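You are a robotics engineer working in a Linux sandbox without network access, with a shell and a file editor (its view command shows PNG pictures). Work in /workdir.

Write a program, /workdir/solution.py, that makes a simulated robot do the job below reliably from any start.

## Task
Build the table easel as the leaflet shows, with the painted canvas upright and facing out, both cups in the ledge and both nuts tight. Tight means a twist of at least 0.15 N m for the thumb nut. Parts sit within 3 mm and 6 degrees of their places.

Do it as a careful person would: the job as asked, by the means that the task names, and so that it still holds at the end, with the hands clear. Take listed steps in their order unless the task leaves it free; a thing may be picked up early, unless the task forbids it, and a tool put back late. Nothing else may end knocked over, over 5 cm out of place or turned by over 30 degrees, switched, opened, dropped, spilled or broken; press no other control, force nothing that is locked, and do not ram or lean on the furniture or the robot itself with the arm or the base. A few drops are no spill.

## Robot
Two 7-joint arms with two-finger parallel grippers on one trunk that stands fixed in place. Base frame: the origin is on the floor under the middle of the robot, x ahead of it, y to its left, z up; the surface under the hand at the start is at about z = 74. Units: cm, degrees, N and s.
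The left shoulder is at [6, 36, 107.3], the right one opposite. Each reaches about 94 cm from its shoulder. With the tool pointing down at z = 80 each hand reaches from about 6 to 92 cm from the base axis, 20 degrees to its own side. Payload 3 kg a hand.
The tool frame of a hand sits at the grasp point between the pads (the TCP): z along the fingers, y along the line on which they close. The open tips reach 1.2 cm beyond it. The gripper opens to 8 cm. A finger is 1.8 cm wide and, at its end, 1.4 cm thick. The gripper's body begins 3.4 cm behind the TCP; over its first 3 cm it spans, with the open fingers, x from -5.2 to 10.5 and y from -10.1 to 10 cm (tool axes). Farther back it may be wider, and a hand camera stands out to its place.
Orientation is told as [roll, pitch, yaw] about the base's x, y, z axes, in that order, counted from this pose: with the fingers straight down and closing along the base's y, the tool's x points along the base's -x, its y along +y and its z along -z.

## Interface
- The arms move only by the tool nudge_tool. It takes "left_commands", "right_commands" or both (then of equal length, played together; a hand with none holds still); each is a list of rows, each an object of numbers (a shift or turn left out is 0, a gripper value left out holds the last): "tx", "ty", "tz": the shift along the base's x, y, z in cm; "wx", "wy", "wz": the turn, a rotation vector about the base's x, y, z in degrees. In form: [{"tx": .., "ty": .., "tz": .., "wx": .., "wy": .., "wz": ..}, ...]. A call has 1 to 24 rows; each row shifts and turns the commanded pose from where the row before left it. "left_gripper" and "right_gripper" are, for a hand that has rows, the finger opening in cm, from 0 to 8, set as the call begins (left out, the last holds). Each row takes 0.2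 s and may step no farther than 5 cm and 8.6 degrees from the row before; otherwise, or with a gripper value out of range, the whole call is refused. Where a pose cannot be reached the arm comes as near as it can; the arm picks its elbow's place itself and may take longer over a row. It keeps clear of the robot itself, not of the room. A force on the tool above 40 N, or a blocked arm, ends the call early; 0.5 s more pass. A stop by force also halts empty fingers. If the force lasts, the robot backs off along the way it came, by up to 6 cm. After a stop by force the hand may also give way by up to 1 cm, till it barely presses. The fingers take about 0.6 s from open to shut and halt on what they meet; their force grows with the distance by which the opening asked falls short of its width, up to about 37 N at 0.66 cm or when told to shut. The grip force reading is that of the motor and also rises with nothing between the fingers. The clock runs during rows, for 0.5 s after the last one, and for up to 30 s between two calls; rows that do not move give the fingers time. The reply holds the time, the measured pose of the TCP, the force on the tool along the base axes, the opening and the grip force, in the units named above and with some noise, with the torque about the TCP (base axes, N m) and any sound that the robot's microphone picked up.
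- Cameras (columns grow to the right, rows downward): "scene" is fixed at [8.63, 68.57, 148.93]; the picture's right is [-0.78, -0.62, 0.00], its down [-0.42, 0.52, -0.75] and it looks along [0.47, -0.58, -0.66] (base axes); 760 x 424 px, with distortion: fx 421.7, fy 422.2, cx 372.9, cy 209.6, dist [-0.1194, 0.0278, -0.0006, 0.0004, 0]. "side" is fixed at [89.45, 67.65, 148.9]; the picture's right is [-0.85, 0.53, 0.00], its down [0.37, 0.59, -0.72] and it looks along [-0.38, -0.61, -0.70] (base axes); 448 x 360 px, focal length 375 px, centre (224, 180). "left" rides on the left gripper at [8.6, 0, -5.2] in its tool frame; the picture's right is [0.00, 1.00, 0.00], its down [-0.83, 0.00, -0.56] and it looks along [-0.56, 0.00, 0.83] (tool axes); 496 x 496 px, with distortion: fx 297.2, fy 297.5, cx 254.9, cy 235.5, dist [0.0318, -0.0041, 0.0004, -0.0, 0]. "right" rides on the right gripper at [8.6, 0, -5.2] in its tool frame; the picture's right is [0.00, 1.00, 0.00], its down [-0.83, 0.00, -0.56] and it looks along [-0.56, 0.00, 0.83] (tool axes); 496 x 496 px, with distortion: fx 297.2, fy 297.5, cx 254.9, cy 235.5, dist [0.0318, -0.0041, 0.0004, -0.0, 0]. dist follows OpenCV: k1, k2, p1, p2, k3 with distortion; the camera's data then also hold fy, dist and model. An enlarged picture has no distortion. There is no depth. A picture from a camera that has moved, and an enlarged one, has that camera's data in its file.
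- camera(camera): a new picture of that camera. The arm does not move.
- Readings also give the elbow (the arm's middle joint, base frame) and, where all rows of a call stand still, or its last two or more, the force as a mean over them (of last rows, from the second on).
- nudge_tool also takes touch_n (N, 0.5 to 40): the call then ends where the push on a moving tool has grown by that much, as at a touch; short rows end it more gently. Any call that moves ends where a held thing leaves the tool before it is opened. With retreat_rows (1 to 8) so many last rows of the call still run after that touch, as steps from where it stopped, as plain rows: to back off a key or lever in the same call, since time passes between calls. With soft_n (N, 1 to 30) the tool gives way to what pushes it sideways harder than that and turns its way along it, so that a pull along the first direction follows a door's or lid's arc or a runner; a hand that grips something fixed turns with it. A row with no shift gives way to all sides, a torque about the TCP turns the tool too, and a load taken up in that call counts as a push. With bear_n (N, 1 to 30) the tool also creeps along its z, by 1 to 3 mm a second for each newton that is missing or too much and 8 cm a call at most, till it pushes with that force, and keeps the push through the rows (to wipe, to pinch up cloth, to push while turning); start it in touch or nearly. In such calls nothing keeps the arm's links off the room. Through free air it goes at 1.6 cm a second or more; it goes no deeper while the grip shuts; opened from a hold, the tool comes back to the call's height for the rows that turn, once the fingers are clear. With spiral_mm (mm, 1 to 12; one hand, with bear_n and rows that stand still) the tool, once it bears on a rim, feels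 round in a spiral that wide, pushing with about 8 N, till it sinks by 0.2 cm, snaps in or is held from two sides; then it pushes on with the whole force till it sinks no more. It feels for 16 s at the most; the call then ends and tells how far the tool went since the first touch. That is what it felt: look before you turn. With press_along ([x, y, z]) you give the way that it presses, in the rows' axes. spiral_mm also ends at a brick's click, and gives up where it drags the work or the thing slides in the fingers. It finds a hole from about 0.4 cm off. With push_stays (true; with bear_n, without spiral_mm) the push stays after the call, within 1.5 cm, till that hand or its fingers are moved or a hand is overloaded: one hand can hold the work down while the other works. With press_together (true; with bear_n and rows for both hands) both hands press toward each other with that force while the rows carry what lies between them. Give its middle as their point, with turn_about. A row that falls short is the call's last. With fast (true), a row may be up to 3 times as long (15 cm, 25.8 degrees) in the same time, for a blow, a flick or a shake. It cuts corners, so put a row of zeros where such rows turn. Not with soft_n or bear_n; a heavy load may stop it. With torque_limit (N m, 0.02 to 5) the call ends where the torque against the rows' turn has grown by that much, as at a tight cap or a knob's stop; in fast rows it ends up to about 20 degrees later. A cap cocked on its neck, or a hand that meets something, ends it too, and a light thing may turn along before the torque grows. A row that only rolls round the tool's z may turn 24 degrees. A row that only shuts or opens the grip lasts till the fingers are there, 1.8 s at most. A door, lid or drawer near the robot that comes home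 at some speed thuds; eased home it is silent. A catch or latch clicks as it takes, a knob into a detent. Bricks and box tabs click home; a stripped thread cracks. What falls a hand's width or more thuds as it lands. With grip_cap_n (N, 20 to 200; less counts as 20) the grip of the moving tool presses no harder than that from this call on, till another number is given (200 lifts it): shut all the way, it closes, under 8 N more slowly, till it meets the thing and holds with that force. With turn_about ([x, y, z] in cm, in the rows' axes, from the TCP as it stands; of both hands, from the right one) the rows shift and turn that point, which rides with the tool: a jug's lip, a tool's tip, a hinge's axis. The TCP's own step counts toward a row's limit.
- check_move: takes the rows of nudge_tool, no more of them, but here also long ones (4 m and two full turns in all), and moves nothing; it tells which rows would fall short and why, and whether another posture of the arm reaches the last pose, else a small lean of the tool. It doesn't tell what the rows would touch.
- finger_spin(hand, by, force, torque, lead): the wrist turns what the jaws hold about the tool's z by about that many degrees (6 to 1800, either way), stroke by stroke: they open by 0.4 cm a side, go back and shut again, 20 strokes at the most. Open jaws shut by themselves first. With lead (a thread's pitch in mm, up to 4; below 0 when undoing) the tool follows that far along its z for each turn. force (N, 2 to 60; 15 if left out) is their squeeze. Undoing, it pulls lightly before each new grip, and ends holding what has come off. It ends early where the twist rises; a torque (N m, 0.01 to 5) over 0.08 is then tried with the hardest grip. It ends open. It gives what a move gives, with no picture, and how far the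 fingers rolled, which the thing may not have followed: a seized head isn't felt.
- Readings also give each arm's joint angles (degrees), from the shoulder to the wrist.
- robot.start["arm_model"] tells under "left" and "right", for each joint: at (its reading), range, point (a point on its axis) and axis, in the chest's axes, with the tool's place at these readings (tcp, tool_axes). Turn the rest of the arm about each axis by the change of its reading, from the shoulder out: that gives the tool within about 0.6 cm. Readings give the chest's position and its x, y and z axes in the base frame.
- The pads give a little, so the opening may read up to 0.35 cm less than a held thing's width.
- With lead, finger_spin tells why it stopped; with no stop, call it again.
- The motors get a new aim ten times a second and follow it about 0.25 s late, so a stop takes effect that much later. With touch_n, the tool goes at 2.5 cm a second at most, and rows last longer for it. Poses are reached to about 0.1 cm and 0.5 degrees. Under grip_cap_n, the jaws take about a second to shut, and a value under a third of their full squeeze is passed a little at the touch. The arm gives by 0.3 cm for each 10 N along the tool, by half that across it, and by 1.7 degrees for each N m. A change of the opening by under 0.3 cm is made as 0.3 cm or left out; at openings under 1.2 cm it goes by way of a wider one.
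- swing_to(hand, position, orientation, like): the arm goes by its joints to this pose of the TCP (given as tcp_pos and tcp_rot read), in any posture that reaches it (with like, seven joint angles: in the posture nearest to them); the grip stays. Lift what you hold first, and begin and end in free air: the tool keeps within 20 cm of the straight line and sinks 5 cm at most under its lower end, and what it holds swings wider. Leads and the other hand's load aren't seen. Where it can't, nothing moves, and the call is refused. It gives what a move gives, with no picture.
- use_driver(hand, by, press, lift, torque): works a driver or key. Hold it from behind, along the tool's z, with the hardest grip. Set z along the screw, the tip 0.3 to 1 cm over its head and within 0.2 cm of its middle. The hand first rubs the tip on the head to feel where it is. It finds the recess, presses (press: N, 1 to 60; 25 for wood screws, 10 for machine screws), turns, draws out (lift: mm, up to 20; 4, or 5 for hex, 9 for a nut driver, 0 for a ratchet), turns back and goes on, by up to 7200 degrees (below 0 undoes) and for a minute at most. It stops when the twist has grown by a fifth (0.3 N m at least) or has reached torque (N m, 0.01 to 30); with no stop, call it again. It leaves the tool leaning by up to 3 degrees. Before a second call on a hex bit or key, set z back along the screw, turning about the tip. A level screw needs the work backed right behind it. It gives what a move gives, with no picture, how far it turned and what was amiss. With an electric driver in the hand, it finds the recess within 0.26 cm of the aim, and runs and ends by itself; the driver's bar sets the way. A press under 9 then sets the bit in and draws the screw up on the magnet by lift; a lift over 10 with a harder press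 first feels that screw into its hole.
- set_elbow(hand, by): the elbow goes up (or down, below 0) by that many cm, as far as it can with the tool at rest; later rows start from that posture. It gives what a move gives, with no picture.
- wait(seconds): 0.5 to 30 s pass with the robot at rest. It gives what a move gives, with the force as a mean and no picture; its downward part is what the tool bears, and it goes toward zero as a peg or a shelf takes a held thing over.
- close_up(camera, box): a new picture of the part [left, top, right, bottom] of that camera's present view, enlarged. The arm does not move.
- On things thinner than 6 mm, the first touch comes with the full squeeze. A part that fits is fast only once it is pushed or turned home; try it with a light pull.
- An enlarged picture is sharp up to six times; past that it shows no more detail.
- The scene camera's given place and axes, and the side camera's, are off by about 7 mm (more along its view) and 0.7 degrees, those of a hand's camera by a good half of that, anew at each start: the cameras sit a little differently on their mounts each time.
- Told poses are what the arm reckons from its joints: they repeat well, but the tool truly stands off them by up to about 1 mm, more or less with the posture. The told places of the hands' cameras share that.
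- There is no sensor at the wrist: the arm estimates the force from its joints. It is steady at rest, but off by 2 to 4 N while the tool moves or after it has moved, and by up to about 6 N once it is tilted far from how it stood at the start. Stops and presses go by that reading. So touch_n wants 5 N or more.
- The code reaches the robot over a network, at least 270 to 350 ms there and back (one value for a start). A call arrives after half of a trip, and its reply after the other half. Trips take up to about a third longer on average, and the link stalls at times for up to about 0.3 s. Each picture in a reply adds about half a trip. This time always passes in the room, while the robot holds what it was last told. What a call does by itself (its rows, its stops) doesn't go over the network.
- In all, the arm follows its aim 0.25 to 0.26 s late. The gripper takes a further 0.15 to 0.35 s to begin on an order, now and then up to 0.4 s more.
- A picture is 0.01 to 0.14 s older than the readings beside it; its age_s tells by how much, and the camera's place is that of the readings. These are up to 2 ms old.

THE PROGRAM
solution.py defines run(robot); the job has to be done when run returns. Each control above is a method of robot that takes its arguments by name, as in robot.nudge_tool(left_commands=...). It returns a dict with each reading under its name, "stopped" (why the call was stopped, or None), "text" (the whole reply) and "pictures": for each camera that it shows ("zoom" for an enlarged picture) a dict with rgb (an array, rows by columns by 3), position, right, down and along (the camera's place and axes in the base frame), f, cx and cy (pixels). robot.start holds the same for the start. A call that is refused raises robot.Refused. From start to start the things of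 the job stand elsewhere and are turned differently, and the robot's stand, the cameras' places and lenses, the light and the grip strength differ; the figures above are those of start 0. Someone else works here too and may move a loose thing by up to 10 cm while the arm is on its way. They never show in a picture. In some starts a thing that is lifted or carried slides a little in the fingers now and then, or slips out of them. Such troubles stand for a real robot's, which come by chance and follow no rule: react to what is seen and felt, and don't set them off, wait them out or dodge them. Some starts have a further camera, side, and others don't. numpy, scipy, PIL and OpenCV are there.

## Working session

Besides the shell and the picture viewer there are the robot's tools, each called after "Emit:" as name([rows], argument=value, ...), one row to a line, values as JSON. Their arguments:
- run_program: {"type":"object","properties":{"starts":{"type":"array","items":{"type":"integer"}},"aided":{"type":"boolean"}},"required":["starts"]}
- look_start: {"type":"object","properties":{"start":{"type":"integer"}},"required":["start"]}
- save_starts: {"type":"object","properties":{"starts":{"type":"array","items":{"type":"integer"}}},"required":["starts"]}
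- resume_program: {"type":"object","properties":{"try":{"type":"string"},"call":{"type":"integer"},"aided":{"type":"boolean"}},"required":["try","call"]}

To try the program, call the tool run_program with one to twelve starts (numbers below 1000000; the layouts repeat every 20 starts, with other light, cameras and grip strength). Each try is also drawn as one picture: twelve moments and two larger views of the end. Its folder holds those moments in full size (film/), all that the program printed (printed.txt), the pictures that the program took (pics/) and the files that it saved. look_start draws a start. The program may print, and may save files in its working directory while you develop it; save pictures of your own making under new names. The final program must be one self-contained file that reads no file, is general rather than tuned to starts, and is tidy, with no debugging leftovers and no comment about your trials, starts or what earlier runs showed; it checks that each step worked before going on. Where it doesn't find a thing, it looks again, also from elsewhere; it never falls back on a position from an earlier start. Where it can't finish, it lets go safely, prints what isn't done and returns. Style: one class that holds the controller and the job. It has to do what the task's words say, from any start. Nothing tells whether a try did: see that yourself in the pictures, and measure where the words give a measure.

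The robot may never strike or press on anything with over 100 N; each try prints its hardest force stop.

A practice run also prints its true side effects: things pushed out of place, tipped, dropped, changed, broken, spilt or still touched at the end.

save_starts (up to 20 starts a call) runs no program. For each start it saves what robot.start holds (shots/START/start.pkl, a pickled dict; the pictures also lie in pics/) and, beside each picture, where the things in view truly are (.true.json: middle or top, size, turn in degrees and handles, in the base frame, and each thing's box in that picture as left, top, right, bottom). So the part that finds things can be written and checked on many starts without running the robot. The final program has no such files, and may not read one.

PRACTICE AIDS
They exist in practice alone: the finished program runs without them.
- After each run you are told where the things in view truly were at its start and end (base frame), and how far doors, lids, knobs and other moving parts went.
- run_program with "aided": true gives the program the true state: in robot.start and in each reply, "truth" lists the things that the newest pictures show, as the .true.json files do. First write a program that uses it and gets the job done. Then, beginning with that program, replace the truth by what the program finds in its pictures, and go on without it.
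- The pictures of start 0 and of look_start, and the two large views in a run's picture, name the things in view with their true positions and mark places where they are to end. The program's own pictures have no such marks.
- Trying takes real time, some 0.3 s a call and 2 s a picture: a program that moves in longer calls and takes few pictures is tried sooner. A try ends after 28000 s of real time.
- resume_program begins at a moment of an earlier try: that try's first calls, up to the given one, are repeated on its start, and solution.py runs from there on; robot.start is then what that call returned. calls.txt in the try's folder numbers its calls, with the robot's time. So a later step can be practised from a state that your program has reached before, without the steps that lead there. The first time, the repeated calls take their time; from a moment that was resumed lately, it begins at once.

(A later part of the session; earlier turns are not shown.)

```bash
cd /workdir && cat src/x_dev.py src/x_run1.py src/build.py tmp/log.sh tmp/ed.py tmp/common.py
```

```text
import json, pickle, time, os, traceback
np.set_printoptions(precision=2, suppress=True, linewidth=170)
CFG = json.load(open('/workdir/tmp/dev.json'))




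_print = print
def print(*a, **k):
    if k or not CFG.get('keep', 1): return _print(*a, **k)
    with open('log.txt', 'a') as f: _print(*a, file=f)
    _print(f'[{Proxy.calls}]', ' '.join(map(str, a)).replace('; the commanded pose is now the measured one', '')[-300:])


class Proxy:
    calls = 0
    def __init__(s, robot, n=0):
        s.robot = robot; s.n = n; s.start = robot.start; s.Refused = robot.Refused; s.truth = robot.start.get('truth')
    def __getattr__(s, name):
        f = getattr(s.robot, name)
        def call(**k):
            s.n += 1; Proxy.calls = s.n
            r = f(**k)
            s.last = r
            return r
        return call


class Dev(EaselBuilder):
    verbose = CFG.get('verbose', 1)
    def log(self, *a):
        if self.verbose:
            with open('log.txt' if CFG.get('keep', 1) else '/dev/stdout', 'a') as f: print(f'[{self.robot.n}]', *a, file=f)
    def view_of(self, hand, picture):
        v = super().view_of(hand, picture); v.n = self.robot.n
        v.state = pickle.dumps(self.state())
        if CFG.get('keep', 1): pickle.dump((hand, picture, v.state), open(f'v{v.n:03d}.pkl', 'wb'))
        return v
    def state(self):
        things = [{k: v for k, v in vars(t).items() if k != 'shape' or t.kind == 'cloth'} for t in self.things]
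        d = {k: v for k, v in vars(self).items() if k not in ('robot', 'locate', 'troubles', 'holds_used', 'holds_failed', 'drop_at', 'drops', 'things', 'base', 'board', 'lens', 'readings', 'body_points', 'finger_points', 'part_points', 'table')}
        return dict(d=d, things=things, n=self.robot.n, table=None if self.table is None else np.packbits(self.table),
                    readings={k: v for k, v in self.readings.items() if k not in ('pictures', 'truth')})
    def restore(self, st):
        vars(self).update(st['d']); self.readings = st['readings']
        self.table = None if st['table'] is None else np.unpackbits(st['table'])[:GRID_SIZE[0] * GRID_SIZE[1]].reshape(GRID_SIZE)
        self.things = [Record(**{'shape': SHAPES.get(t['kind']), 'seat': None, 'parts': (), **t}) for t in st['things']]
        for t in self.things:
            if t.seat is not None: t.seat = min((s for k, s in STEPS), key=lambda s: abs(s - t.seat).sum())
        if self.things and 'calibrated' not in st['d']: self.calibrated = set(HANDS)
        self.base = next((t for t in self.things if t.kind == 'base'), None)
        self.board = next((t for t in self.things if t.kind == 'board'), None)
    def checkpoint(self, name):
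        pickle.dump((self.state(), {h: dict(self.lens[h]) for h in HANDS}), open(f'state_{name}.pkl', 'wb'))
        self.log(f'== {name} cpu {time.process_time():.0f}')
    def fit(self, thing, views, slack, *a, **k):
        r = super().fit(thing, views, slack, *a, **k)
        if any(thing is t for t in self.things) or thing.kind in ('stud', 'easel'):
            sh = apply(r.place, thing.shape.middle) - apply(thing.place, thing.shape.middle); tu = difference(thing.place, r.place)[1]
            if self.verbose > 1 or min(r.supports) < 0.5:
                self.log(f'  fit {thing.kind}@{thing.carrier} v{getattr(views[-1], "n", 0)} sup', np.array(r.supports), 'n=%d' % r.found, 'd', sh, tu.round(1), 'sd', r.doubt[:3] if r.found else '')
            if r.found and CFG.get('keep', 1):
                v = views[-1]; f = f'o{v.n:03d}.png'
                im = cv2.imread(f) if os.path.exists(f) else cv2.resize(v.lens['rgb'][:, :, ::-1], None, fx=1.5, fy=1.5)
                for u in r.marks[-1].pixels: cv2.circle(im, tuple(np.rint((u + .5) * 1.5 - .5).astype(int).tolist()), 1, (255, 0, 0) if thing.carrier in HANDS else (0, 0, 255), -1)
                cv2.imwrite(f, im)
        return r
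    def act(self, control, **a):
        s = super().act(control, **a)
        hand = a.get('hand') or ('left' if 'left_commands' in a else 'right')
        opts = {k: v for k, v in a.items() if not k.endswith('commands')}
        if s or (self.verbose > 1 and (set(opts) & {'bear_n', 'touch_n', 'by'})):
            self.log(' ', control, hand, opts, '->', s, 'F', self.readings[hand + '_wrist_force'], 'at', self.tool(hand)[:3, 3], 'op', self.opening(hand))
        if ('spiral_mm' in a or control == 'finger_spin') and self.verbose > 1 or 'thud' in self.readings['text'] or 'click' in self.readings['text']:
            self.log('   text:', [l for l in self.readings['text'].split('\n') if not l.startswith(('left_', 'right_', 'chest', 'clock'))])
        return s
    def can_follow(self, hand, path):
        ok = super().can_follow(hand, path)
        if not ok: self.log('  cannot follow', hand, 'to', path[-1][:3, 3].round(), 'top %.0f' % max(p[2, 3] for p in path), getattr(self.robot, 'last', {}).get('text', '')[:200])
        return ok
    def shortfall(self, *a):
        r = super().shortfall(*a)
        if self.verbose > 1: self.log('  shortfall %.2f' % r)
        return r
    def take(self, hand, thing, hold):
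        t = self.where(thing) @ hold.frame
        self.log('take', thing.kind, hand, 'at', t[:3, 3].round(1), 'z', t[:3, 2], 'x', t[:3, 0])
        return super().take(hand, thing, hold)
    drop_at = None
    drops = 0
    def travel(self, hand, goal, grip=None):
        th = self.held(hand); d = CFG.get('drop')
        if th and d and traceback.extract_stack()[-2].name in d.get('in', ['line_up']) and self.drops < d['max']:
            if not hasattr(Dev, 'rng'): Dev.rng = np.random.default_rng(d.get('seed', 0) + int(self.lens['left']['rgb'].sum()))
            if not hasattr(Dev, 'first'): Dev.first = Dev.rng.integers(d.get('spread', 1))
            if sum(t.seat is not None for t in self.things) >= Dev.first and self.troubles < d.get('again', 1) and Dev.rng.random() < d['p'].get(th.kind, 0): self.drop_at = Dev.rng.uniform(*d['range']); self.drops += 1
        return super().travel(hand, goal, grip)
    def follow(self, hand, path, *a, **k):
        if self.drop_at is None: return super().follow(hand, path, *a, **k)
        th = self.held(hand); pts = np.array([self.tool(hand)[:3, 3]] + [p[:3, 3] for p in path])
        s = np.cumsum(length(np.diff(pts, axis=0))); n = min(int(np.searchsorted(s, s[-1] * self.drop_at)), len(path) - 1); self.drop_at = None
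        super().follow(hand, path[:n], rest=0)
        at = apply(self.where(th), th.shape.middle)
        super().follow(hand, path[n:n + 1], grip=self.opening(hand) + 1.5, rest=4)
        self.set_grip(hand, 0)
        self.log('DROP', th.kind, at.round(1), 'on base', apply(inverse(self.base.place), at).round(1))
        return 'the held thing left the tool'
    def lump(self, kind, views, grid):
        r = super().lump(kind, views, grid); self.log('lump', kind, len(r), r.mean(0).round(1) if len(r) else '', 'views', [v.n for v in views])
        return r
    def identify(self, kind, views, lump):
        k = len(self.things)
        if CFG.get('keep', 1): pickle.dump((kind, [v.n for v in views], lump), open(f'id{self.robot.n}.pkl', 'wb'))
        super().identify(kind, views, lump)
        self.log('identify', kind, [(apply(t.place, t.shape.middle).round(1), t.place[2, :3]) for t in self.things[k:]])
    def search(self, views):
        super().search(views)
        self.log('missing', [k for k in KINDS if self.missing(k)])
        self.checkpoint(f't{self.robot.n}')
    def persist(self, *a):
        self.troubles = 0
        return super().persist(*a)
    def free_hands(self):
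        self.troubles = getattr(self, 'troubles', 0) + 1
        self.log('free_hands')
        if self.troubles > CFG.get('tries', 99): raise SystemError('dev: enough')
        return super().free_hands()
    def inspect(self, thing):
        n = self.robot.n; keep = self.locate; out = []
        def spy(t, *a, **k):
            keep(t, *a, **k)
            if t is thing: out.append(difference(t.seat, t.place))
        self.locate = spy
        try: return super().inspect(thing)
        finally:
            del self.locate
            self.log('inspect', thing.kind, *[f'{s} {t.round(1)}' for s, t in out])
    def show(self):
        self.log('; '.join(f'{t.kind} {apply(self.where(t), t.shape.middle).round(1)}' for t in self.things if t.carrier != 'base'))


def make(robot):
    if 'arm_model' in robot.start and not CFG.get('state'):
        return Dev(Proxy(robot))
    st, lens = pickle.load(open(CFG['state'], 'rb'))
    p = Proxy(robot, st['n'])
    p.start = {**st['readings'], 'pictures': lens}
    b = Dev(p); b.restore(st)
    for t in b.things:
        if t.carrier == 'base' and t.kind in ('rail', 'canvas'): t.place = dict(STEPS)[t.kind]
    return b


def offline(f, start=None):
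    st = pickle.load(open(f, 'rb'))
    st = st[0] if len(st) == 2 else pickle.loads(st[2])
    i = int(f.split('_start')[1].split('/')[0])
    class R: Refused = Exception
    R.start = pickle.load(open(f'/workdir/shots/{i % 20}/start.pkl', 'rb'))
    if os.path.exists(os.path.dirname(f) + '/start.pkl'): R.start = pickle.load(open(os.path.dirname(f) + '/start.pkl', 'rb'))
    b = Dev(Proxy(R)); b.restore({**st, 'd': {**st['d']}})
    CFG['keep'] = 0
    return b
def run(robot):
    b = make(robot)
    first = CFG.get('first', -2)
    if first <= -2: pickle.dump(robot.start, open('start.pkl', 'wb'))
    try:
        if CFG.get('survey'): b.look_round((0, 0, 0)); b.show()
        if first <= -2:
            assert b.persist(b.find_parts)
            if b.verbose: b.show()
            b.checkpoint('-1')
        if first <= -1 < CFG.get('last', 99):
            assert b.persist(b.position_base); b.checkpoint('0')
        for i, (kind, seat) in enumerate(STEPS):
            if first <= i < CFG.get('last', 99):
                assert b.persist(b.do_step, kind, seat); b.checkpoint(str(i + 1))
        b.troubles = 0; b.free_hands(); print('FINISHED')
    except (RuntimeError, SystemError, AssertionError):
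        print(traceback.format_exc()[-200:])
import sys,glob
src=''.join(open(f).read() for f in sorted(glob.glob('/workdir/src/[a-m]_*.py')))
for n in sys.argv[1:]: src+='\n\n'+open(f'/workdir/src/{n}.py').read()
compile(src,'solution.py','exec')
open('/workdir/solution.py','w').write(src)
#!/bin/bash
# log.sh RUN [grep pattern]
f=$(ls -d /workdir/runs/$1* | tail -1)/log.txt
sed 's/stopped in row.*as the tool got/TOUCH/; s/  */ /g; s/\[ /[/g' $f | grep -E "${2:-.}" | cut -c1-${3:-220}
def sub(p,*pairs):
    p='/workdir/src/'+p+'.py'
    s=open(p).read()
    for a,b in zip(pairs[::2],pairs[1::2]):
        assert a in s,(p,a)
        s=s.replace(a,b)
    open(p,'w').write(s)
def cut(p,start,end,new):
    p='/workdir/src/'+p+'.py'
    s=open(p).read()
    a=s.index(start); b=s.index(end,a) if end else len(s)
    open(p,'w').write(s[:a]+new+s[b:])
import sys; sys.path.insert(0,'/workdir/src')
from devtools import *
G=load_src(['x_dev']); globals().update(G)
def getview(b,d,n):
    keep=b.state()
    hand,pic,st=pickle.load(open(f'{d}/v{n:03d}.pkl','rb')); b.restore(pickle.loads(st)); v=EaselBuilder.view_of(b,hand,pic); v.n=n
    b.restore(keep); return v
def numbers(d): return sorted(int(os.path.basename(f)[1:-4]) for f in glob.glob(d+"/v*.pkl"))
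```

```bash
cd /workdir && bash tmp/log.sh 037_start168 . 200 | tail -70; ls runs/037_start168/film
```

```text
[698] nudge_tool right {'touch_n': 8} -> TOUCH F [-0.1, -1.1, 0.7] at [50.67 21.62 81.3 ] op 1.36
[703] inspect brace [-0.05 0.13 -0.02] [-0.1 0.2 -0.2]
[703] == 5 cpu 319
[707] take brace left at [45.6 -23.5 76.4] z [-0. -0.05 -1. ] x [0.05 1. -0.05]
[724] nudge_tool left {'touch_n': 5} -> TOUCH F [1.6, 0.1, 1.8] at [45.9 -20.59 76.5 ] op 4.25
[729] take brace right at [45.8 -20.6 76.4] z [0.14 -0.15 -0.98] x [-0.66 0.72 -0.21]
[743] take brace left at [56.6 -3.1 108.4] z [-0.25 -0.77 -0.59] x [-0.86 -0.1 0.5 ]
[756] fit brace@left v756 sup [0.36] n=16 d [-0.05 -0.02 0.04] [0. -1.5 -0.1] sd [0.01 0.01 0.01]
[770] nudge_tool left {'touch_n': 8} -> TOUCH F [2.5, 0.0, 0.9] at [56.64 9.16 80.41] op 1.36
[775] inspect brace [0.03 -0.12 -0.07] [0.4 0.1 0.1]
[775] == 6 cpu 349
[775] take brace left at [46.5 -0.3 76.4] z [-0. -0.05 -1. ] x [0.04 1. -0.05]
[779] fit brace@None v779 sup [0.39] n=37 d [0.05 0.01 0.04] [0.5 0.5 -0.3] sd [0.02 0.03 0.03]
[792] nudge_tool left {'touch_n': 5} -> TOUCH F [0.7, 0.8, 1.6] at [46.52 -8.65 76.41] op 4.25
[797] take brace right at [46.4 -8.7 76.4] z [0.14 -0.15 -0.98] x [-0.66 0.72 -0.21]
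[807] fit brace@right v807 sup [0.41] n=34 d [-0.01 -0.01 0.01] [-0.1 0.5 0.2] sd [0.02 0.01 0.01]
[811] take brace left at [56.8 -3. 108.5] z [-0.25 -0.77 -0.59] x [-0.86 -0.11 0.5 ]
[824] fit brace@left v824 sup [0.45] n=20 d [0.06 -0.04 -0.08] [0.1 1. 0. ] sd [0.01 0.01 0.01]
[843] inspect brace [0.02 -0.09 -0.04] [0.2 0. 0.3]
[843] == 7 cpu 373
[843] take ledge left at [65.9 48.1 76.6] z [-0.02 -0.42 -0.91] x [0.04 0.91 -0.42]
[856] text: ["left joints allow a turn about the tool's z of: [90.0, -250.0]", 'heard: thud']
[857] DROP ledge [65.6 37.5 94.1] on base [-22.6 10.9 19.2]
Trouble: the left hand did not arrive (the held thing left the tool).
[857] free_hands
[879] fit nut@None v879 sup [0.86 0.9 0.23] n=268 d [-0.1 -0.08 0.01] [0.5 -0.1 0. ] sd [0.02 0.02 0.04]
[879] missing []
[879] == t879 cpu 377
[881] take ledge left at [66.3 48.2 76.6] z [-0.02 -0.42 -0.91] x [0.03 0.91 -0.42]
[895] fit upright@base v895 sup [0.49] n=16 d [-0.07 -0.03 -0.05] [0.1 -0.2 0. ] sd [0.1 0.04 0.04]
[900] fit upright@base v900 sup [0.56 0.5 0. ] n=18 d [-0.04 -0.01 -0.02] [0.1 -0.1 -0. ] sd [0.1 0.05 0.05]
[921] inspect ledge [-0.06 -0.17 -0.01] [-0.1 0. -0.5]
[921] == 8 cpu 381
[923] take canvas right at [68.4 -11.7 88.7] z [0. 0. -1.] x [-0.04 -1. -0. ]
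[952] inspect canvas [-0. 0.04 0.02] [-0. 0.1 0. ]
[952] == 9 cpu 385
[952] take rail right at [60.2 -11.4 76.4] z [0. 0. -1.] x [-0.04 -1. -0. ]
[965] text: ["right joints allow a turn about the tool's z of: [160.0, -190.0]", 'heard: thud']
[966] DROP rail [55.5 -1.8 104.6] on base [17.1 2.9 29.8]
Trouble: the right hand did not arrive (the held thing left the tool).
[966] free_hands
[988] fit nut@None v988 sup [0.87 0.9 0.18] n=263 d [-0.09 -0.05 -0.01] [0.5 -0.1 0. ] sd [0.02 0.02 0.04]
[1012] lump rail 2600 [62. 2.7 77.7] views [993, 996, 999, 1006, 1009, 1012]
[1037] identify rail [(array([61.2, 1.7, 77.3]), array([0., 1., -0.]))]
[1037] missing []
[1037] == t1037 cpu 419
[1041] take nut left at [54.3 -8.8 76.3] z [0. -0. -1.] x [0.86 0.51 0. ]
[1058] nudge_tool left {'touch_n': 5} -> TOUCH F [1.2, 1.1, 0.5] at [49.18 -7.52 76.47] op 2.41
Trouble: no hand can take the rail where it lies.
[1060] free_hands
[1085] fit cup@None v1085 sup [0.46 0.84 0.5 ] n=230 d [0.14 -0.06 -0.09] [-0.4 -0. -0.4] sd [0.01 0.02 0.04]
[1085] missing []
[1085] == t1085 cpu 431
Trouble: no hand can take the rail where it lies.
[1085] free_hands
[1109] fit nut@None v1106 sup [0.89 0.22 0.86] n=267 d [-0.14 -0.04 -0.05] [0. -0.7 -0.2] sd [0.01 0.01 0.04]
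[1109] fit cup@None v1109 sup [0.76 0.54 0.38] n=213 d [0.07 -0.04 -0.08] [0.5 0.6 0.1] sd [0.02 0.02 0.04]
[1109] fit cup@None v1109 sup [0.48 0.68 0.51] n=213 d [0. -0.05 -0.05] [0.3 0.3 -0.1] sd [0.02 0.02 0.04]
[1109] missing []
[1109] == t1109 cpu 437
Trouble: no hand can take the rail where it lies.
[1109] free_hands
[1133] missing []
[1133] == t1133 cpu 445
Trouble: no hand can take the rail where it lies.
[1133] free_hands
056, in free_hands
 if self.troubles > CFG.get('tries', 99): raise SystemError('dev: enough')
 ^^^^^^^^^^^^^^^^^^^^^^^^^^^^^^^^
SystemError: dev: enough
00_0s.png
01_56s.png
02_110s.png
03_213s.png
04_338s.png
05_544s.png
06_837s.png
07_1035s.png
08_1303s.png
09_1612s.png
10_1989s.png
11_2373s.png
```

View /workdir/runs/037_start168/film/11_2373s.png

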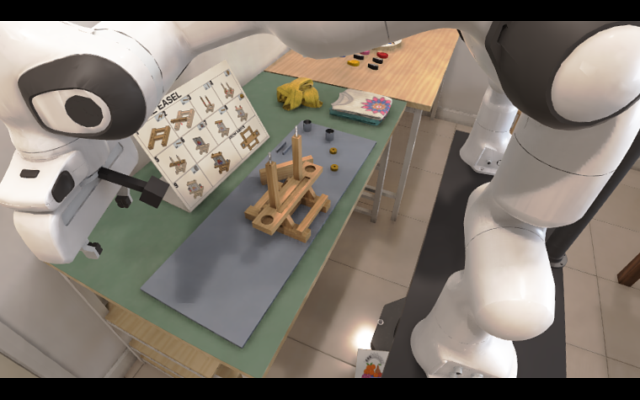

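```bash
cd /workdir && export OMP_NUM_THREADS=1 && cat tmp/views.py && python3 tmp/views.py 037_start168 3 952 993 996 999 1006 1009 && ls runs/037_start168 | grep -v -E '^(v|o)[0-9]' | head -40
```

```text
# views.py RUN cols n1 n2 ... : montage of views (overlay if there is one)
import sys,glob,pickle,os,cv2,numpy as np
d=sorted(glob.glob(f'/workdir/runs/{sys.argv[1]}*'))[-1]; cols=int(sys.argv[2]); ims=[]; S=min(560,1680//cols)
for n in sys.argv[3:]:
    f=f'{d}/o{int(n):03d}.png'
    im=cv2.imread(f) if os.path.exists(f) else pickle.load(open(f'{d}/v{int(n):03d}.pkl','rb'))[1]['rgb'][:,:,::-1]
    im=cv2.resize(np.ascontiguousarray(im[::-1,::-1]),(S,S),interpolation=cv2.INTER_AREA); cv2.putText(im,n,(3,14),0,.5,(0,0,255)); ims.append(im)
while len(ims)%cols: ims.append(ims[0]*0)
cv2.imwrite('/workdir/tmp/a.png',np.vstack([np.hstack(ims[i:i+cols]) for i in range(0,len(ims),cols)]))
calls.txt
film
film.png
id1037.pkl
id523.pkl
log.txt
pics
printed.txt
solution.py
start.pkl
state_-1.pkl
state_0.pkl
state_1.pkl
state_2.pkl
state_3.pkl
state_4.pkl
state_5.pkl
state_6.pkl
state_7.pkl
state_8.pkl
state_9.pkl
state_t1037.pkl
state_t1085.pkl
state_t1109.pkl
state_t1133.pkl
state_t225.pkl
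state_t279.pkl
state_t301.pkl
state_t385.pkl
state_t523.pkl
state_t562.pkl
state_t879.pkl
```

View /workdir/tmp/a.png

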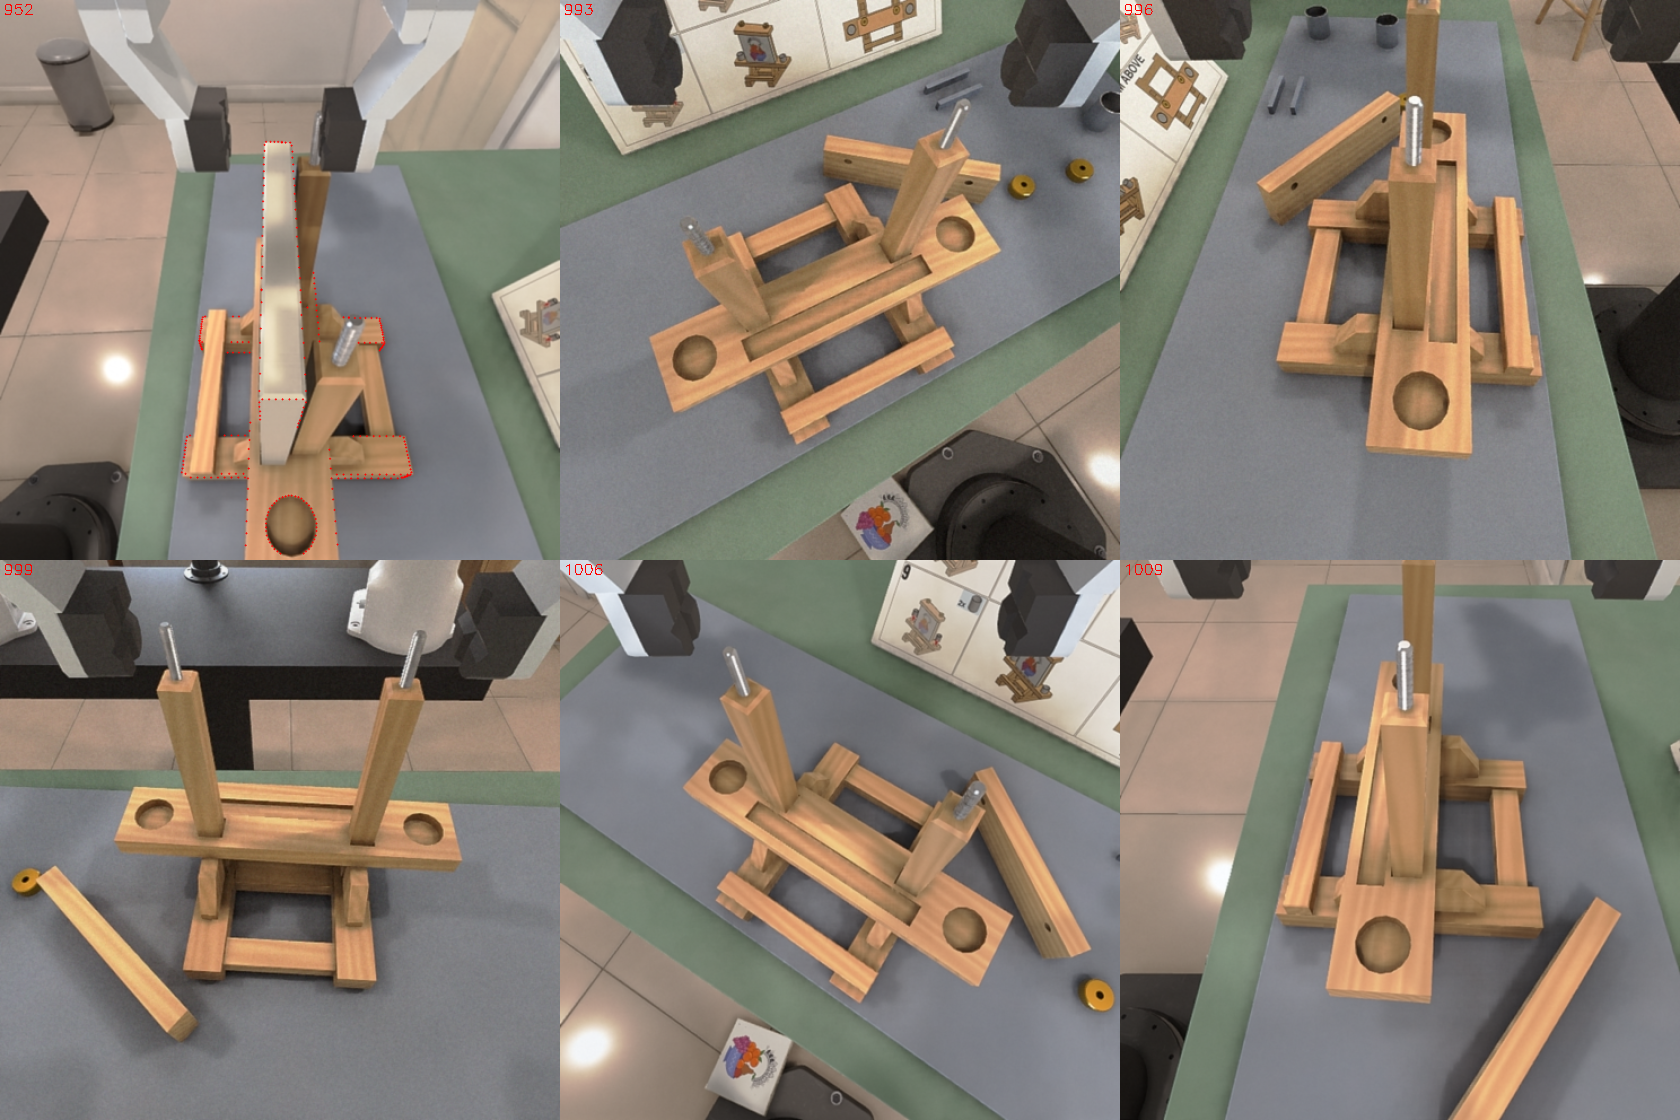

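```bash
cd /workdir && export OMP_NUM_THREADS=1 && ls runs/037_start168/v9[678]*.pkl && sed -n 960,975p runs/037_start168/calls.txt | cut -c1-200 && python3 tmp/views.py 037_start168 3 $(ls runs/037_start168/v9[678]*.pkl | sed 's/.*\/v//; s/.pkl//' | tail -6)
```

```text
runs/037_start168/v962.pkl
runs/037_start168/v971.pkl
runs/037_start168/v974.pkl
runs/037_start168/v977.pkl
runs/037_start168/v982.pkl
runs/037_start168/v985.pkl
runs/037_start168/v988.pkl
960 2025.9 s nudge_tool
961 2027.8 s nudge_tool
962 2028.2 s close_up
963 2029.0 s check_move
964 2032.1 s nudge_tool
965 2034.0 s nudge_tool
966 2036.8 s nudge_tool
967 2037.3 s check_move
968 2042.2 s nudge_tool
969 2042.6 s check_move
970 2045.1 s nudge_tool
971 2045.5 s close_up
972 2046.1 s check_move
973 2048.7 s nudge_tool
974 2049.1 s close_up
975 2049.8 s check_move
```

View /workdir/tmp/a.png

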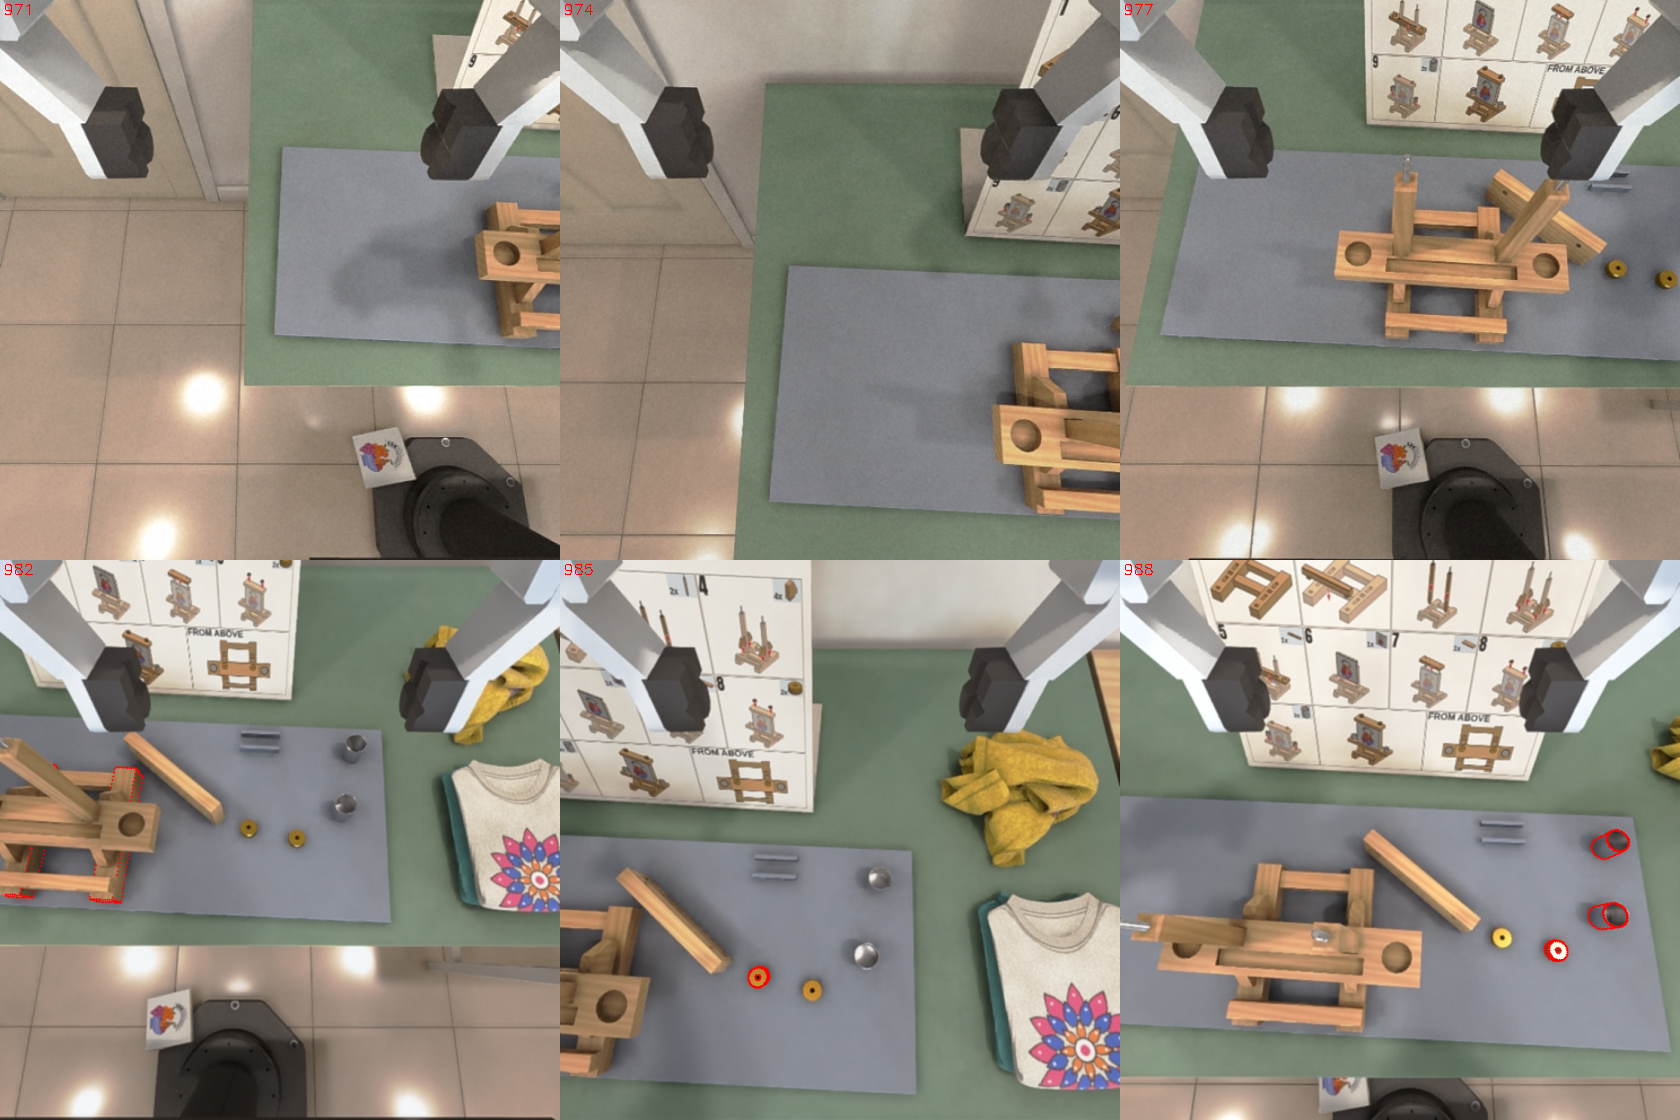

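```bash
cd /workdir && rm -rf runs/031_* runs/036_* && python3 src/build.py && wc -l solution.py
```

```text
1928 solution.py
```

Emit:
run_program(starts=[180,181,186,187])

```text
start 180: the program ran to its end; ended at 2085 s after 911 calls; force stops 0; side effects: none; picture: runs/038_start180/film.png
truly, at the start (base frame, cm): easel base middle [56.8, 10.8, 76.2], turned -178.0 degrees; front stretcher middle [49.9, 28.9, 75.8], turned -88.0 degrees; upright middle [40.1, 32.1, 75.8], turned -147.0 degrees; corner brace middle [42.5, -7.4, 75.6], turned -109.0 degrees; corner brace middle [42.8, -15.0, 75.6], turned -109.0 degrees; upright middle [45.1, 32.3, 75.8], turned -147.0 degrees; corner brace middle [43.0, -22.7, 75.6], turned -109.0 degrees; corner brace middle [43.2, -30.4, 75.6], turned -109.0 degrees; canvas ledge middle [58.9, 37.8, 75.8], turned 76.0 degrees; painted canvas middle [65.0, -14.7, 82.4], turned -88.0 degrees; clamp rail middle [56.8, -14.4, 75.8], turned -88.0 degrees; dipper cup middle [59.7, -28.6, 76.6], turned 96.0 degrees; dipper cup middle [73.1, -15.4, 75.5], turned 96.0 degrees; thumb nut middle [50.2, -4.6, 75.5], turned 57.0 degrees; thumb nut middle [48.7, -13.3, 75.5], turned -3.0 degrees; long grey parts board middle [52.9, 7.0, 75.0], turned -88.0 degrees
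truly, at the end (base frame, cm): easel base middle [52.0, 9.9, 76.2], turned -88.0 degrees; front stretcher middle [44.4, 9.7, 77.8], turned 92.0 degrees; upright middle [52.3, 3.9, 88.0], turned 88.0 degrees; corner brace middle [55.4, 4.0, 79.0], turned -88.0 degrees; corner brace middle [55.0, 16.0, 79.0], turned -88.0 degrees; upright middle [51.8, 15.9, 88.0], turned 178.0 degrees; corner brace middle [48.7, 15.8, 79.0], turned 92.0 degrees; corner brace middle [49.1, 3.8, 79.0], turned 92.0 degrees; canvas ledge middle [51.0, 9.9, 82.4], turned -88.0 degrees; painted canvas middle [49.9, 9.8, 90.2], turned -88.0 degrees; clamp rail middle [50.8, 9.8, 98.0], turned -87.0 degrees; dipper cup middle [51.4, -1.1, 84.0], turned 57.0 degrees; dipper cup middle [50.7, 20.8, 84.0], turned -61.0 degrees; thumb nut middle [52.3, 3.9, 99.5], turned 126.0 degrees; thumb nut middle [51.8, 15.8, 99.5], turned 75.0 degrees; folded white t-shirt middle [48.7, -51.9, 77.1], turned -89.0 degrees
Trouble: the brace is not where it was expected.
Trouble: the right hand did not arrive (stopped in row 4 (right hand): the held thing left the tool; the commanded pose is now the measured one).
Trouble: the right hand was stopped (stopped in row 4 (right hand): the held thing left the tool; the commanded pose is now the measured one).
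The easel is built.

start 181: the program ran to its end; ended at 2295 s after 1083 calls; force stops 0; side effects: none; picture: runs/038_start181/film.png
truly, at the start (base frame, cm): easel base middle [73.2, 7.4, 76.1], turned -101.0 degrees; front stretcher middle [56.9, 29.0, 75.8], turned -90.0 degrees; upright middle [47.2, 32.5, 75.8], turned -170.0 degrees; corner brace middle [48.4, -7.0, 75.6], turned -115.0 degrees; corner brace middle [48.4, -14.7, 75.6], turned -115.0 degrees; upright middle [52.2, 32.5, 75.8], turned -170.0 degrees; corner brace middle [48.4, -22.4, 75.6], turned -115.0 degrees; corner brace middle [48.4, -30.1, 75.6], turned -115.0 degrees; canvas ledge middle [67.9, 34.5, 75.8], turned -80.0 degrees; painted canvas middle [70.7, -15.0, 82.4], turned -90.0 degrees; clamp rail middle [62.5, -14.5, 75.8], turned -90.0 degrees; dipper cup middle [59.8, -32.5, 76.6], turned 70.0 degrees; dipper cup middle [42.3, -0.8, 75.7], turned -15.0 degrees; thumb nut middle [59.3, -3.3, 75.5], turned -85.0 degrees; thumb nut middle [54.1, -3.0, 75.5], turned 63.0 degrees; long grey parts board middle [59.2, 7.0, 75.0], turned -90.0 degrees
truly, at the end (base frame, cm): easel base middle [54.7, 10.0, 76.2], turned -89.0 degrees; front stretcher middle [47.0, 10.0, 77.8], turned 91.0 degrees; upright middle [54.6, 16.0, 88.0], turned -93.0 degrees; corner brace middle [57.8, 16.0, 79.0], turned -89.0 degrees; corner brace middle [57.9, 4.0, 79.0], turned -89.0 degrees; upright middle [54.7, 4.0, 88.0], turned -92.0 degrees; corner brace middle [51.6, 3.9, 79.0], turned 90.0 degrees; corner brace middle [51.5, 16.0, 79.0], turned 90.0 degrees; canvas ledge middle [53.6, 10.0, 82.4], turned -89.0 degrees; painted canvas middle [52.5,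 10.0, 90.2], turned -89.0 degrees; clamp rail middle [53.4, 10.1, 98.0], turned -89.0 degrees; dipper cup middle [53.7, -1.0, 84.0], turned -8.0 degrees; dipper cup middle [53.5, 20.9, 84.0], turned 179.0 degrees; thumb nut middle [54.5, 16.0, 99.5], turned 167.0 degrees; thumb nut middle [54.7, 4.0, 99.5], turned 136.0 degrees; folded white t-shirt middle [53.7, -52.0, 77.1], turned -89.0 degrees
Trouble: the rail is not in its seat.
Trouble: the rail is not in its seat.
Trouble: the rail did not go in.
The easel is built.

start 186: the program ran to its end; ended at 1938 s after 794 calls; force stops 0; side effects: none; picture: runs/038_start186/film.png
truly, at the start (base frame, cm): easel base middle [55.4, 7.2, 76.2], turned 171.0 degrees; front stretcher middle [50.0, 28.6, 75.8], turned -95.0 degrees; upright middle [40.7, 33.0, 75.8], turned -155.0 degrees; corner brace middle [38.2, -6.5, 75.6], turned -115.0 degrees; corner brace middle [37.5, -14.2, 75.6], turned -115.0 degrees; upright middle [45.7, 32.5, 75.8], turned -155.0 degrees; corner brace middle [36.8, -21.8, 75.6], turned -115.0 degrees; corner brace middle [36.1, -29.5, 75.6], turned -115.0 degrees; canvas ledge middle [61.2, 34.3, 75.8], turned -106.0 degrees; painted canvas middle [59.7, -16.5, 82.4], turned -95.0 degrees; clamp rail middle [51.5, -15.3, 75.8], turned -95.0 degrees; dipper cup middle [36.9, 1.1, 76.6], turned -170.0 degrees; dipper cup middle [43.8, -23.8, 76.6], turned -159.0 degrees; thumb nut middle [43.3, -7.0, 75.5], turned 5.0 degrees; thumb nut middle [44.7, -12.6, 75.5], turned 85.0 degrees; leaflet middle [82.6, 5.8, 87.3], turned -96.0 degrees
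truly, at the end (base frame, cm): easel base middle [52.3, 9.1, 76.2], turned -96.0 degrees; front stretcher middle [44.7, 9.9, 77.8], turned 84.0 degrees; upright middle [51.7, 3.2, 88.0], turned -99.0 degrees; corner brace middle [56.0, 14.8, 79.0], turned -96.0 degrees; corner brace middle [54.9, 2.8, 79.0], turned -96.0 degrees; upright middle [52.9, 15.1, 88.0], turned -99.0 degrees; corner brace middle [49.7, 15.4, 79.0], turned 84.0 degrees; corner brace middle [48.6, 3.5, 79.0], turned 84.0 degrees; canvas ledge middle [51.3, 9.2, 82.4], turned -96.0 degrees; painted canvas middle [50.1, 9.3, 90.2], turned -95.0 degrees; clamp rail middle [51.1, 9.3, 98.0], turned -95.0 degrees; dipper cup middle [52.4, 20.1, 84.0], turned 125.0 degrees; dipper cup middle [50.2, -1.7, 84.0], turned 112.0 degrees; thumb nut middle [51.7, 3.2, 99.5], turned -109.0 degrees; thumb nut middle [52.8, 15.1, 99.5], turned -153.0 degrees; folded white t-shirt middle [43.7, -52.0, 77.1], turned -89.0 degrees
The easel is built.

start 187: the program ran to its end; ended at 2051 s after 887 calls; force stops 0; side effects: none; picture: runs/038_start187/film.png
truly, at the start (base frame, cm): easel base middle [47.9, 17.4, 76.1], turned -88.0 degrees; front stretcher middle [55.4, 38.7, 75.8], turned -89.0 degrees; upright middle [45.6, 42.0, 75.8], turned -33.0 degrees; corner brace middle [47.7, 2.5, 75.6], turned -105.0 degrees; corner brace middle [47.8, -5.2, 75.6], turned -105.0 degrees; upright middle [50.6, 42.1, 75.8], turned -33.0 degrees; corner brace middle [48.0, -12.9, 75.6], turned -105.0 degrees; corner brace middle [48.2, -20.6, 75.6], turned -105.0 degrees; canvas ledge middle [70.3, 45.7, 75.8], turned -68.0 degrees; painted canvas middle [70.1, -5.0, 82.4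], turned -89.0 degrees; clamp rail middle [61.9, -4.7, 75.8], turned -89.0 degrees; dipper cup middle [59.0, -17.0, 76.6], turned -84.0 degrees; dipper cup middle [68.9, -16.2, 76.6], turned 25.0 degrees; thumb nut middle [54.6, 3.1, 75.5], turned 91.0 degrees; thumb nut middle [53.6, -4.9, 75.5], turned -3.0 degrees; long grey parts board middle [58.2, 16.7, 75.0], turned -89.0 degrees
truly, at the end (base frame, cm): easel base middle [53.6, 19.7, 76.2], turned -89.0 degrees; front stretcher middle [45.9, 19.6, 77.8], turned -89.0 degrees; upright middle [53.5, 25.6, 88.0], turned 177.0 degrees; corner brace middle [56.9, 13.7, 79.0], turned -89.0 degrees; corner brace middle [56.7, 25.8, 79.0], turned -89.0 degrees; upright middle [53.7, 13.7, 88.0], turned -92.0 degrees; corner brace middle [50.6, 13.7, 79.0], turned 91.0 degrees; corner brace middle [50.3, 25.7, 79.0], turned 91.0 degrees; canvas ledge middle [52.6, 19.7, 82.4], turned -89.0 degrees; painted canvas middle [51.4, 19.7, 90.2], turned -89.0 degrees; clamp rail middle [52.4, 19.7, 98.0], turned -89.0 degrees; dipper cup middle [52.4, 30.6, 84.0], turned -150.0 degrees; dipper cup middle [52.8, 8.7, 84.0], turned -12.0 degrees; thumb nut middle [53.5, 25.6, 99.5], turned 22.0 degrees; thumb nut middle [53.7, 13.7, 99.5], turned -161.0 degrees; folded white t-shirt middle [53.7, -41.9, 77.1], turned -89.0 degrees
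Trouble: the right hand did not arrive (stopped in row 5 (right hand): the held thing left the tool; the commanded pose is now the measured one).
Trouble: the right hand was stopped (stopped in row 4 (right hand): the held thing left the tool; the commanded pose is now the measured one).
Trouble: the right hand did not arrive (stopped in row 5 (right hand): the held thing left the tool; the commanded pose is now the measured one).
The easel is built.
```

```bash
cd /workdir && cp -r src tmp/src_038 && ls runs/038_start181/pics | wc -l && ls runs/038_start181/pics | grep png | sed -n '150,400p' | tr '\n' ' ' | cut -c1-3000; echo; grep -n -E "finger_spin" runs/038_start181/calls.txt | head -3; cat runs/038_start181/printed.txt
```

```text
706
397_zoom.png 399_zoom.png 405_zoom.png 408_zoom.png 417_zoom.png 419_zoom.png 424_zoom.png 427_zoom.png 431_zoom.png 433_zoom.png 444_zoom.png 450_zoom.png 451_zoom.png 453_zoom.png 454_zoom.png 456_zoom.png 462_zoom.png 465_zoom.png 474_zoom.png 476_zoom.png 481_zoom.png 485_zoom.png 498_zoom.png 500_zoom.png 505_zoom.png 508_zoom.png 512_zoom.png 514_zoom.png 522_zoom.png 526_zoom.png 527_zoom.png 529_zoom.png 530_zoom.png 532_zoom.png 537_zoom.png 541_zoom.png 544_zoom.png 546_zoom.png 551_zoom.png 554_zoom.png 555_zoom.png 557_zoom.png 558_zoom.png 560_zoom.png 563_zoom.png 565_zoom.png 567_zoom.png 569_zoom.png 572_zoom.png 574_zoom.png 576_zoom.png 577_zoom.png 580_zoom.png 586_zoom.png 588_zoom.png 593_zoom.png 597_zoom.png 598_zoom.png 600_zoom.png 601_zoom.png 603_zoom.png 610_zoom.png 613_zoom.png 616_zoom.png 618_zoom.png 623_zoom.png 626_zoom.png 627_zoom.png 628_zoom.png 629_zoom.png 631_zoom.png 632_zoom.png 633_zoom.png 634_zoom.png 636_zoom.png 641_zoom.png 645_zoom.png 648_zoom.png 651_zoom.png 654_zoom.png 657_zoom.png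 665_zoom.png 668_zoom.png 671_zoom.png 676_zoom.png 680_zoom.png 683_zoom.png 686_zoom.png 688_zoom.png 693_zoom.png 696_zoom.png 697_zoom.png 698_zoom.png 699_zoom.png 701_zoom.png 702_zoom.png 703_zoom.png 704_zoom.png 706_zoom.png 711_zoom.png 714_zoom.png 717_zoom.png 720_zoom.png 724_zoom.png 727_zoom.png 735_zoom.png 738_zoom.png 741_zoom.png 746_zoom.png 749_zoom.png 752_zoom.png 755_zoom.png 757_zoom.png 762_zoom.png 766_zoom.png 767_zoom.png 768_zoom.png 769_zoom.png 771_zoom.png 772_zoom.png 773_zoom.png 774_zoom.png 776_zoom.png 781_zoom.png 784_zoom.png 787_zoom.png 790_zoom.png 794_zoom.png 795_zoom.png 796_zoom.png 797_zoom.png 799_zoom.png 800_zoom.png 801_zoom.png 802_zoom.png 804_zoom.png 809_zoom.png 811_zoom.png 816_zoom.png 819_zoom.png 823_zoom.png 824_zoom.png 825_zoom.png 826_zoom.png 828_zoom.png 829_zoom.png 830_zoom.png 831_zoom.png 833_zoom.png 838_zoom.png 840_zoom.png 844_zoom.png 847_zoom.png 850_zoom.png 863_zoom.png 866_zoom.png 869_zoom.png 874_zoom.png 877_zoom.png 880_zoom.png 887_zoom.png 889_zoom.png 894_zoom.png 897_zoom.png 898_zoom.png 899_zoom.png 900_zoom.png 902_zoom.png 903_zoom.png 904_zoom.png 906_zoom.png 908_zoom.png 913_zoom.png 915_zoom.png 919_zoom.png 922_zoom.png 926_zoom.png 927_zoom.png 928_zoom.png 929_zoom.png 931_zoom.png 932_zoom.png 933_zoom.png 934_zoom.png 936_zoom.png 941_zoom.png 944_zoom.png 947_zoom.png 953_zoom.png 955_zoom.png 960_zoom.png 963_zoom.png 964_zoom.png 965_zoom.png 967_zoom.png 968_zoom.png 969_zoom.png 971_zoom.png 976_zoom.png 978_zoom.png 984_zoom.png 986_zoom.png 991_zoom.png 996_zoom.png 

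918:918 1696.3 s finger_spin
928:928 1771.2 s finger_spin
933:933 1838.7 s finger_spin
Trouble: the rail is not in its seat.
Trouble: the rail is not in its seat.
Trouble: the rail did not go in.
The easel is built.
```

View /workdir/runs/038_start181/film.png

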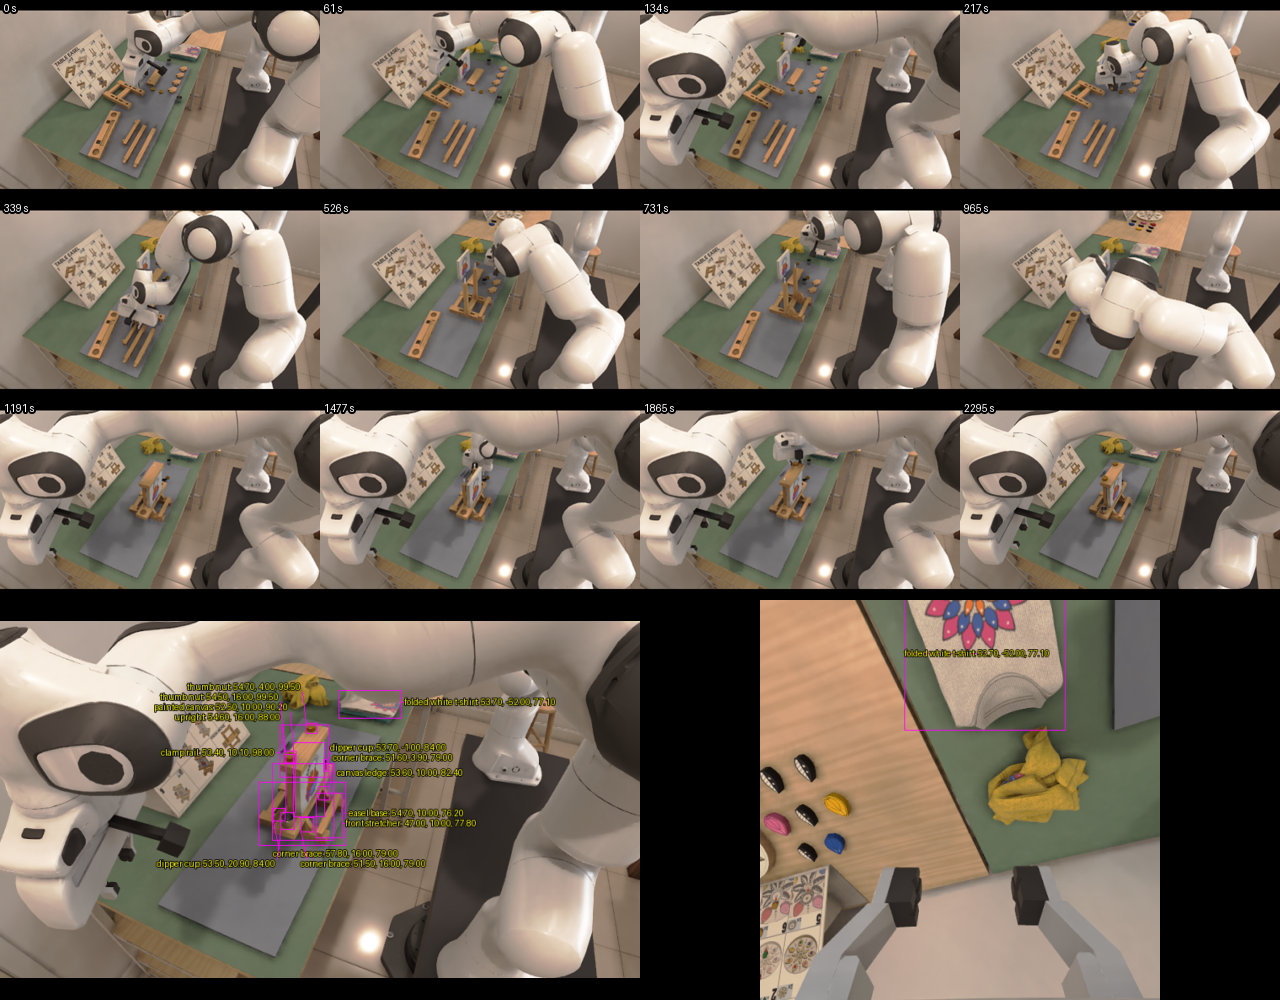

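```bash
cd /workdir && cat > tmp/pics.py <<'E'
# pics.py RUN cols n... : montage of the run's own pictures
import sys,glob,cv2,numpy as np
d=sorted(glob.glob(f'/workdir/runs/{sys.argv[1]}*'))[-1]; cols=int(sys.argv[2]); ims=[]; S=min(560,1680//cols)
for n in sys.argv[3:]:
    im=cv2.imread(f'{d}/pics/{int(n):03d}_zoom.png')
    im=cv2.resize(np.ascontiguousarray(im[::-1,::-1]),(S,S),interpolation=cv2.INTER_AREA); cv2.putText(im,n,(3,14),0,.5,(0,0,255)); ims.append(im)
while len(ims)%cols: ims.append(ims[0]*0)
cv2.imwrite('/workdir/tmp/a.png',np.vstack([np.hstack(ims[i:i+cols]) for i in range(0,len(ims),cols)]))
E
python3 tmp/pics.py 038_start181 4 610 613 629 634 636 641 645 648 651 654 657 686
```

```text
(no output)
```

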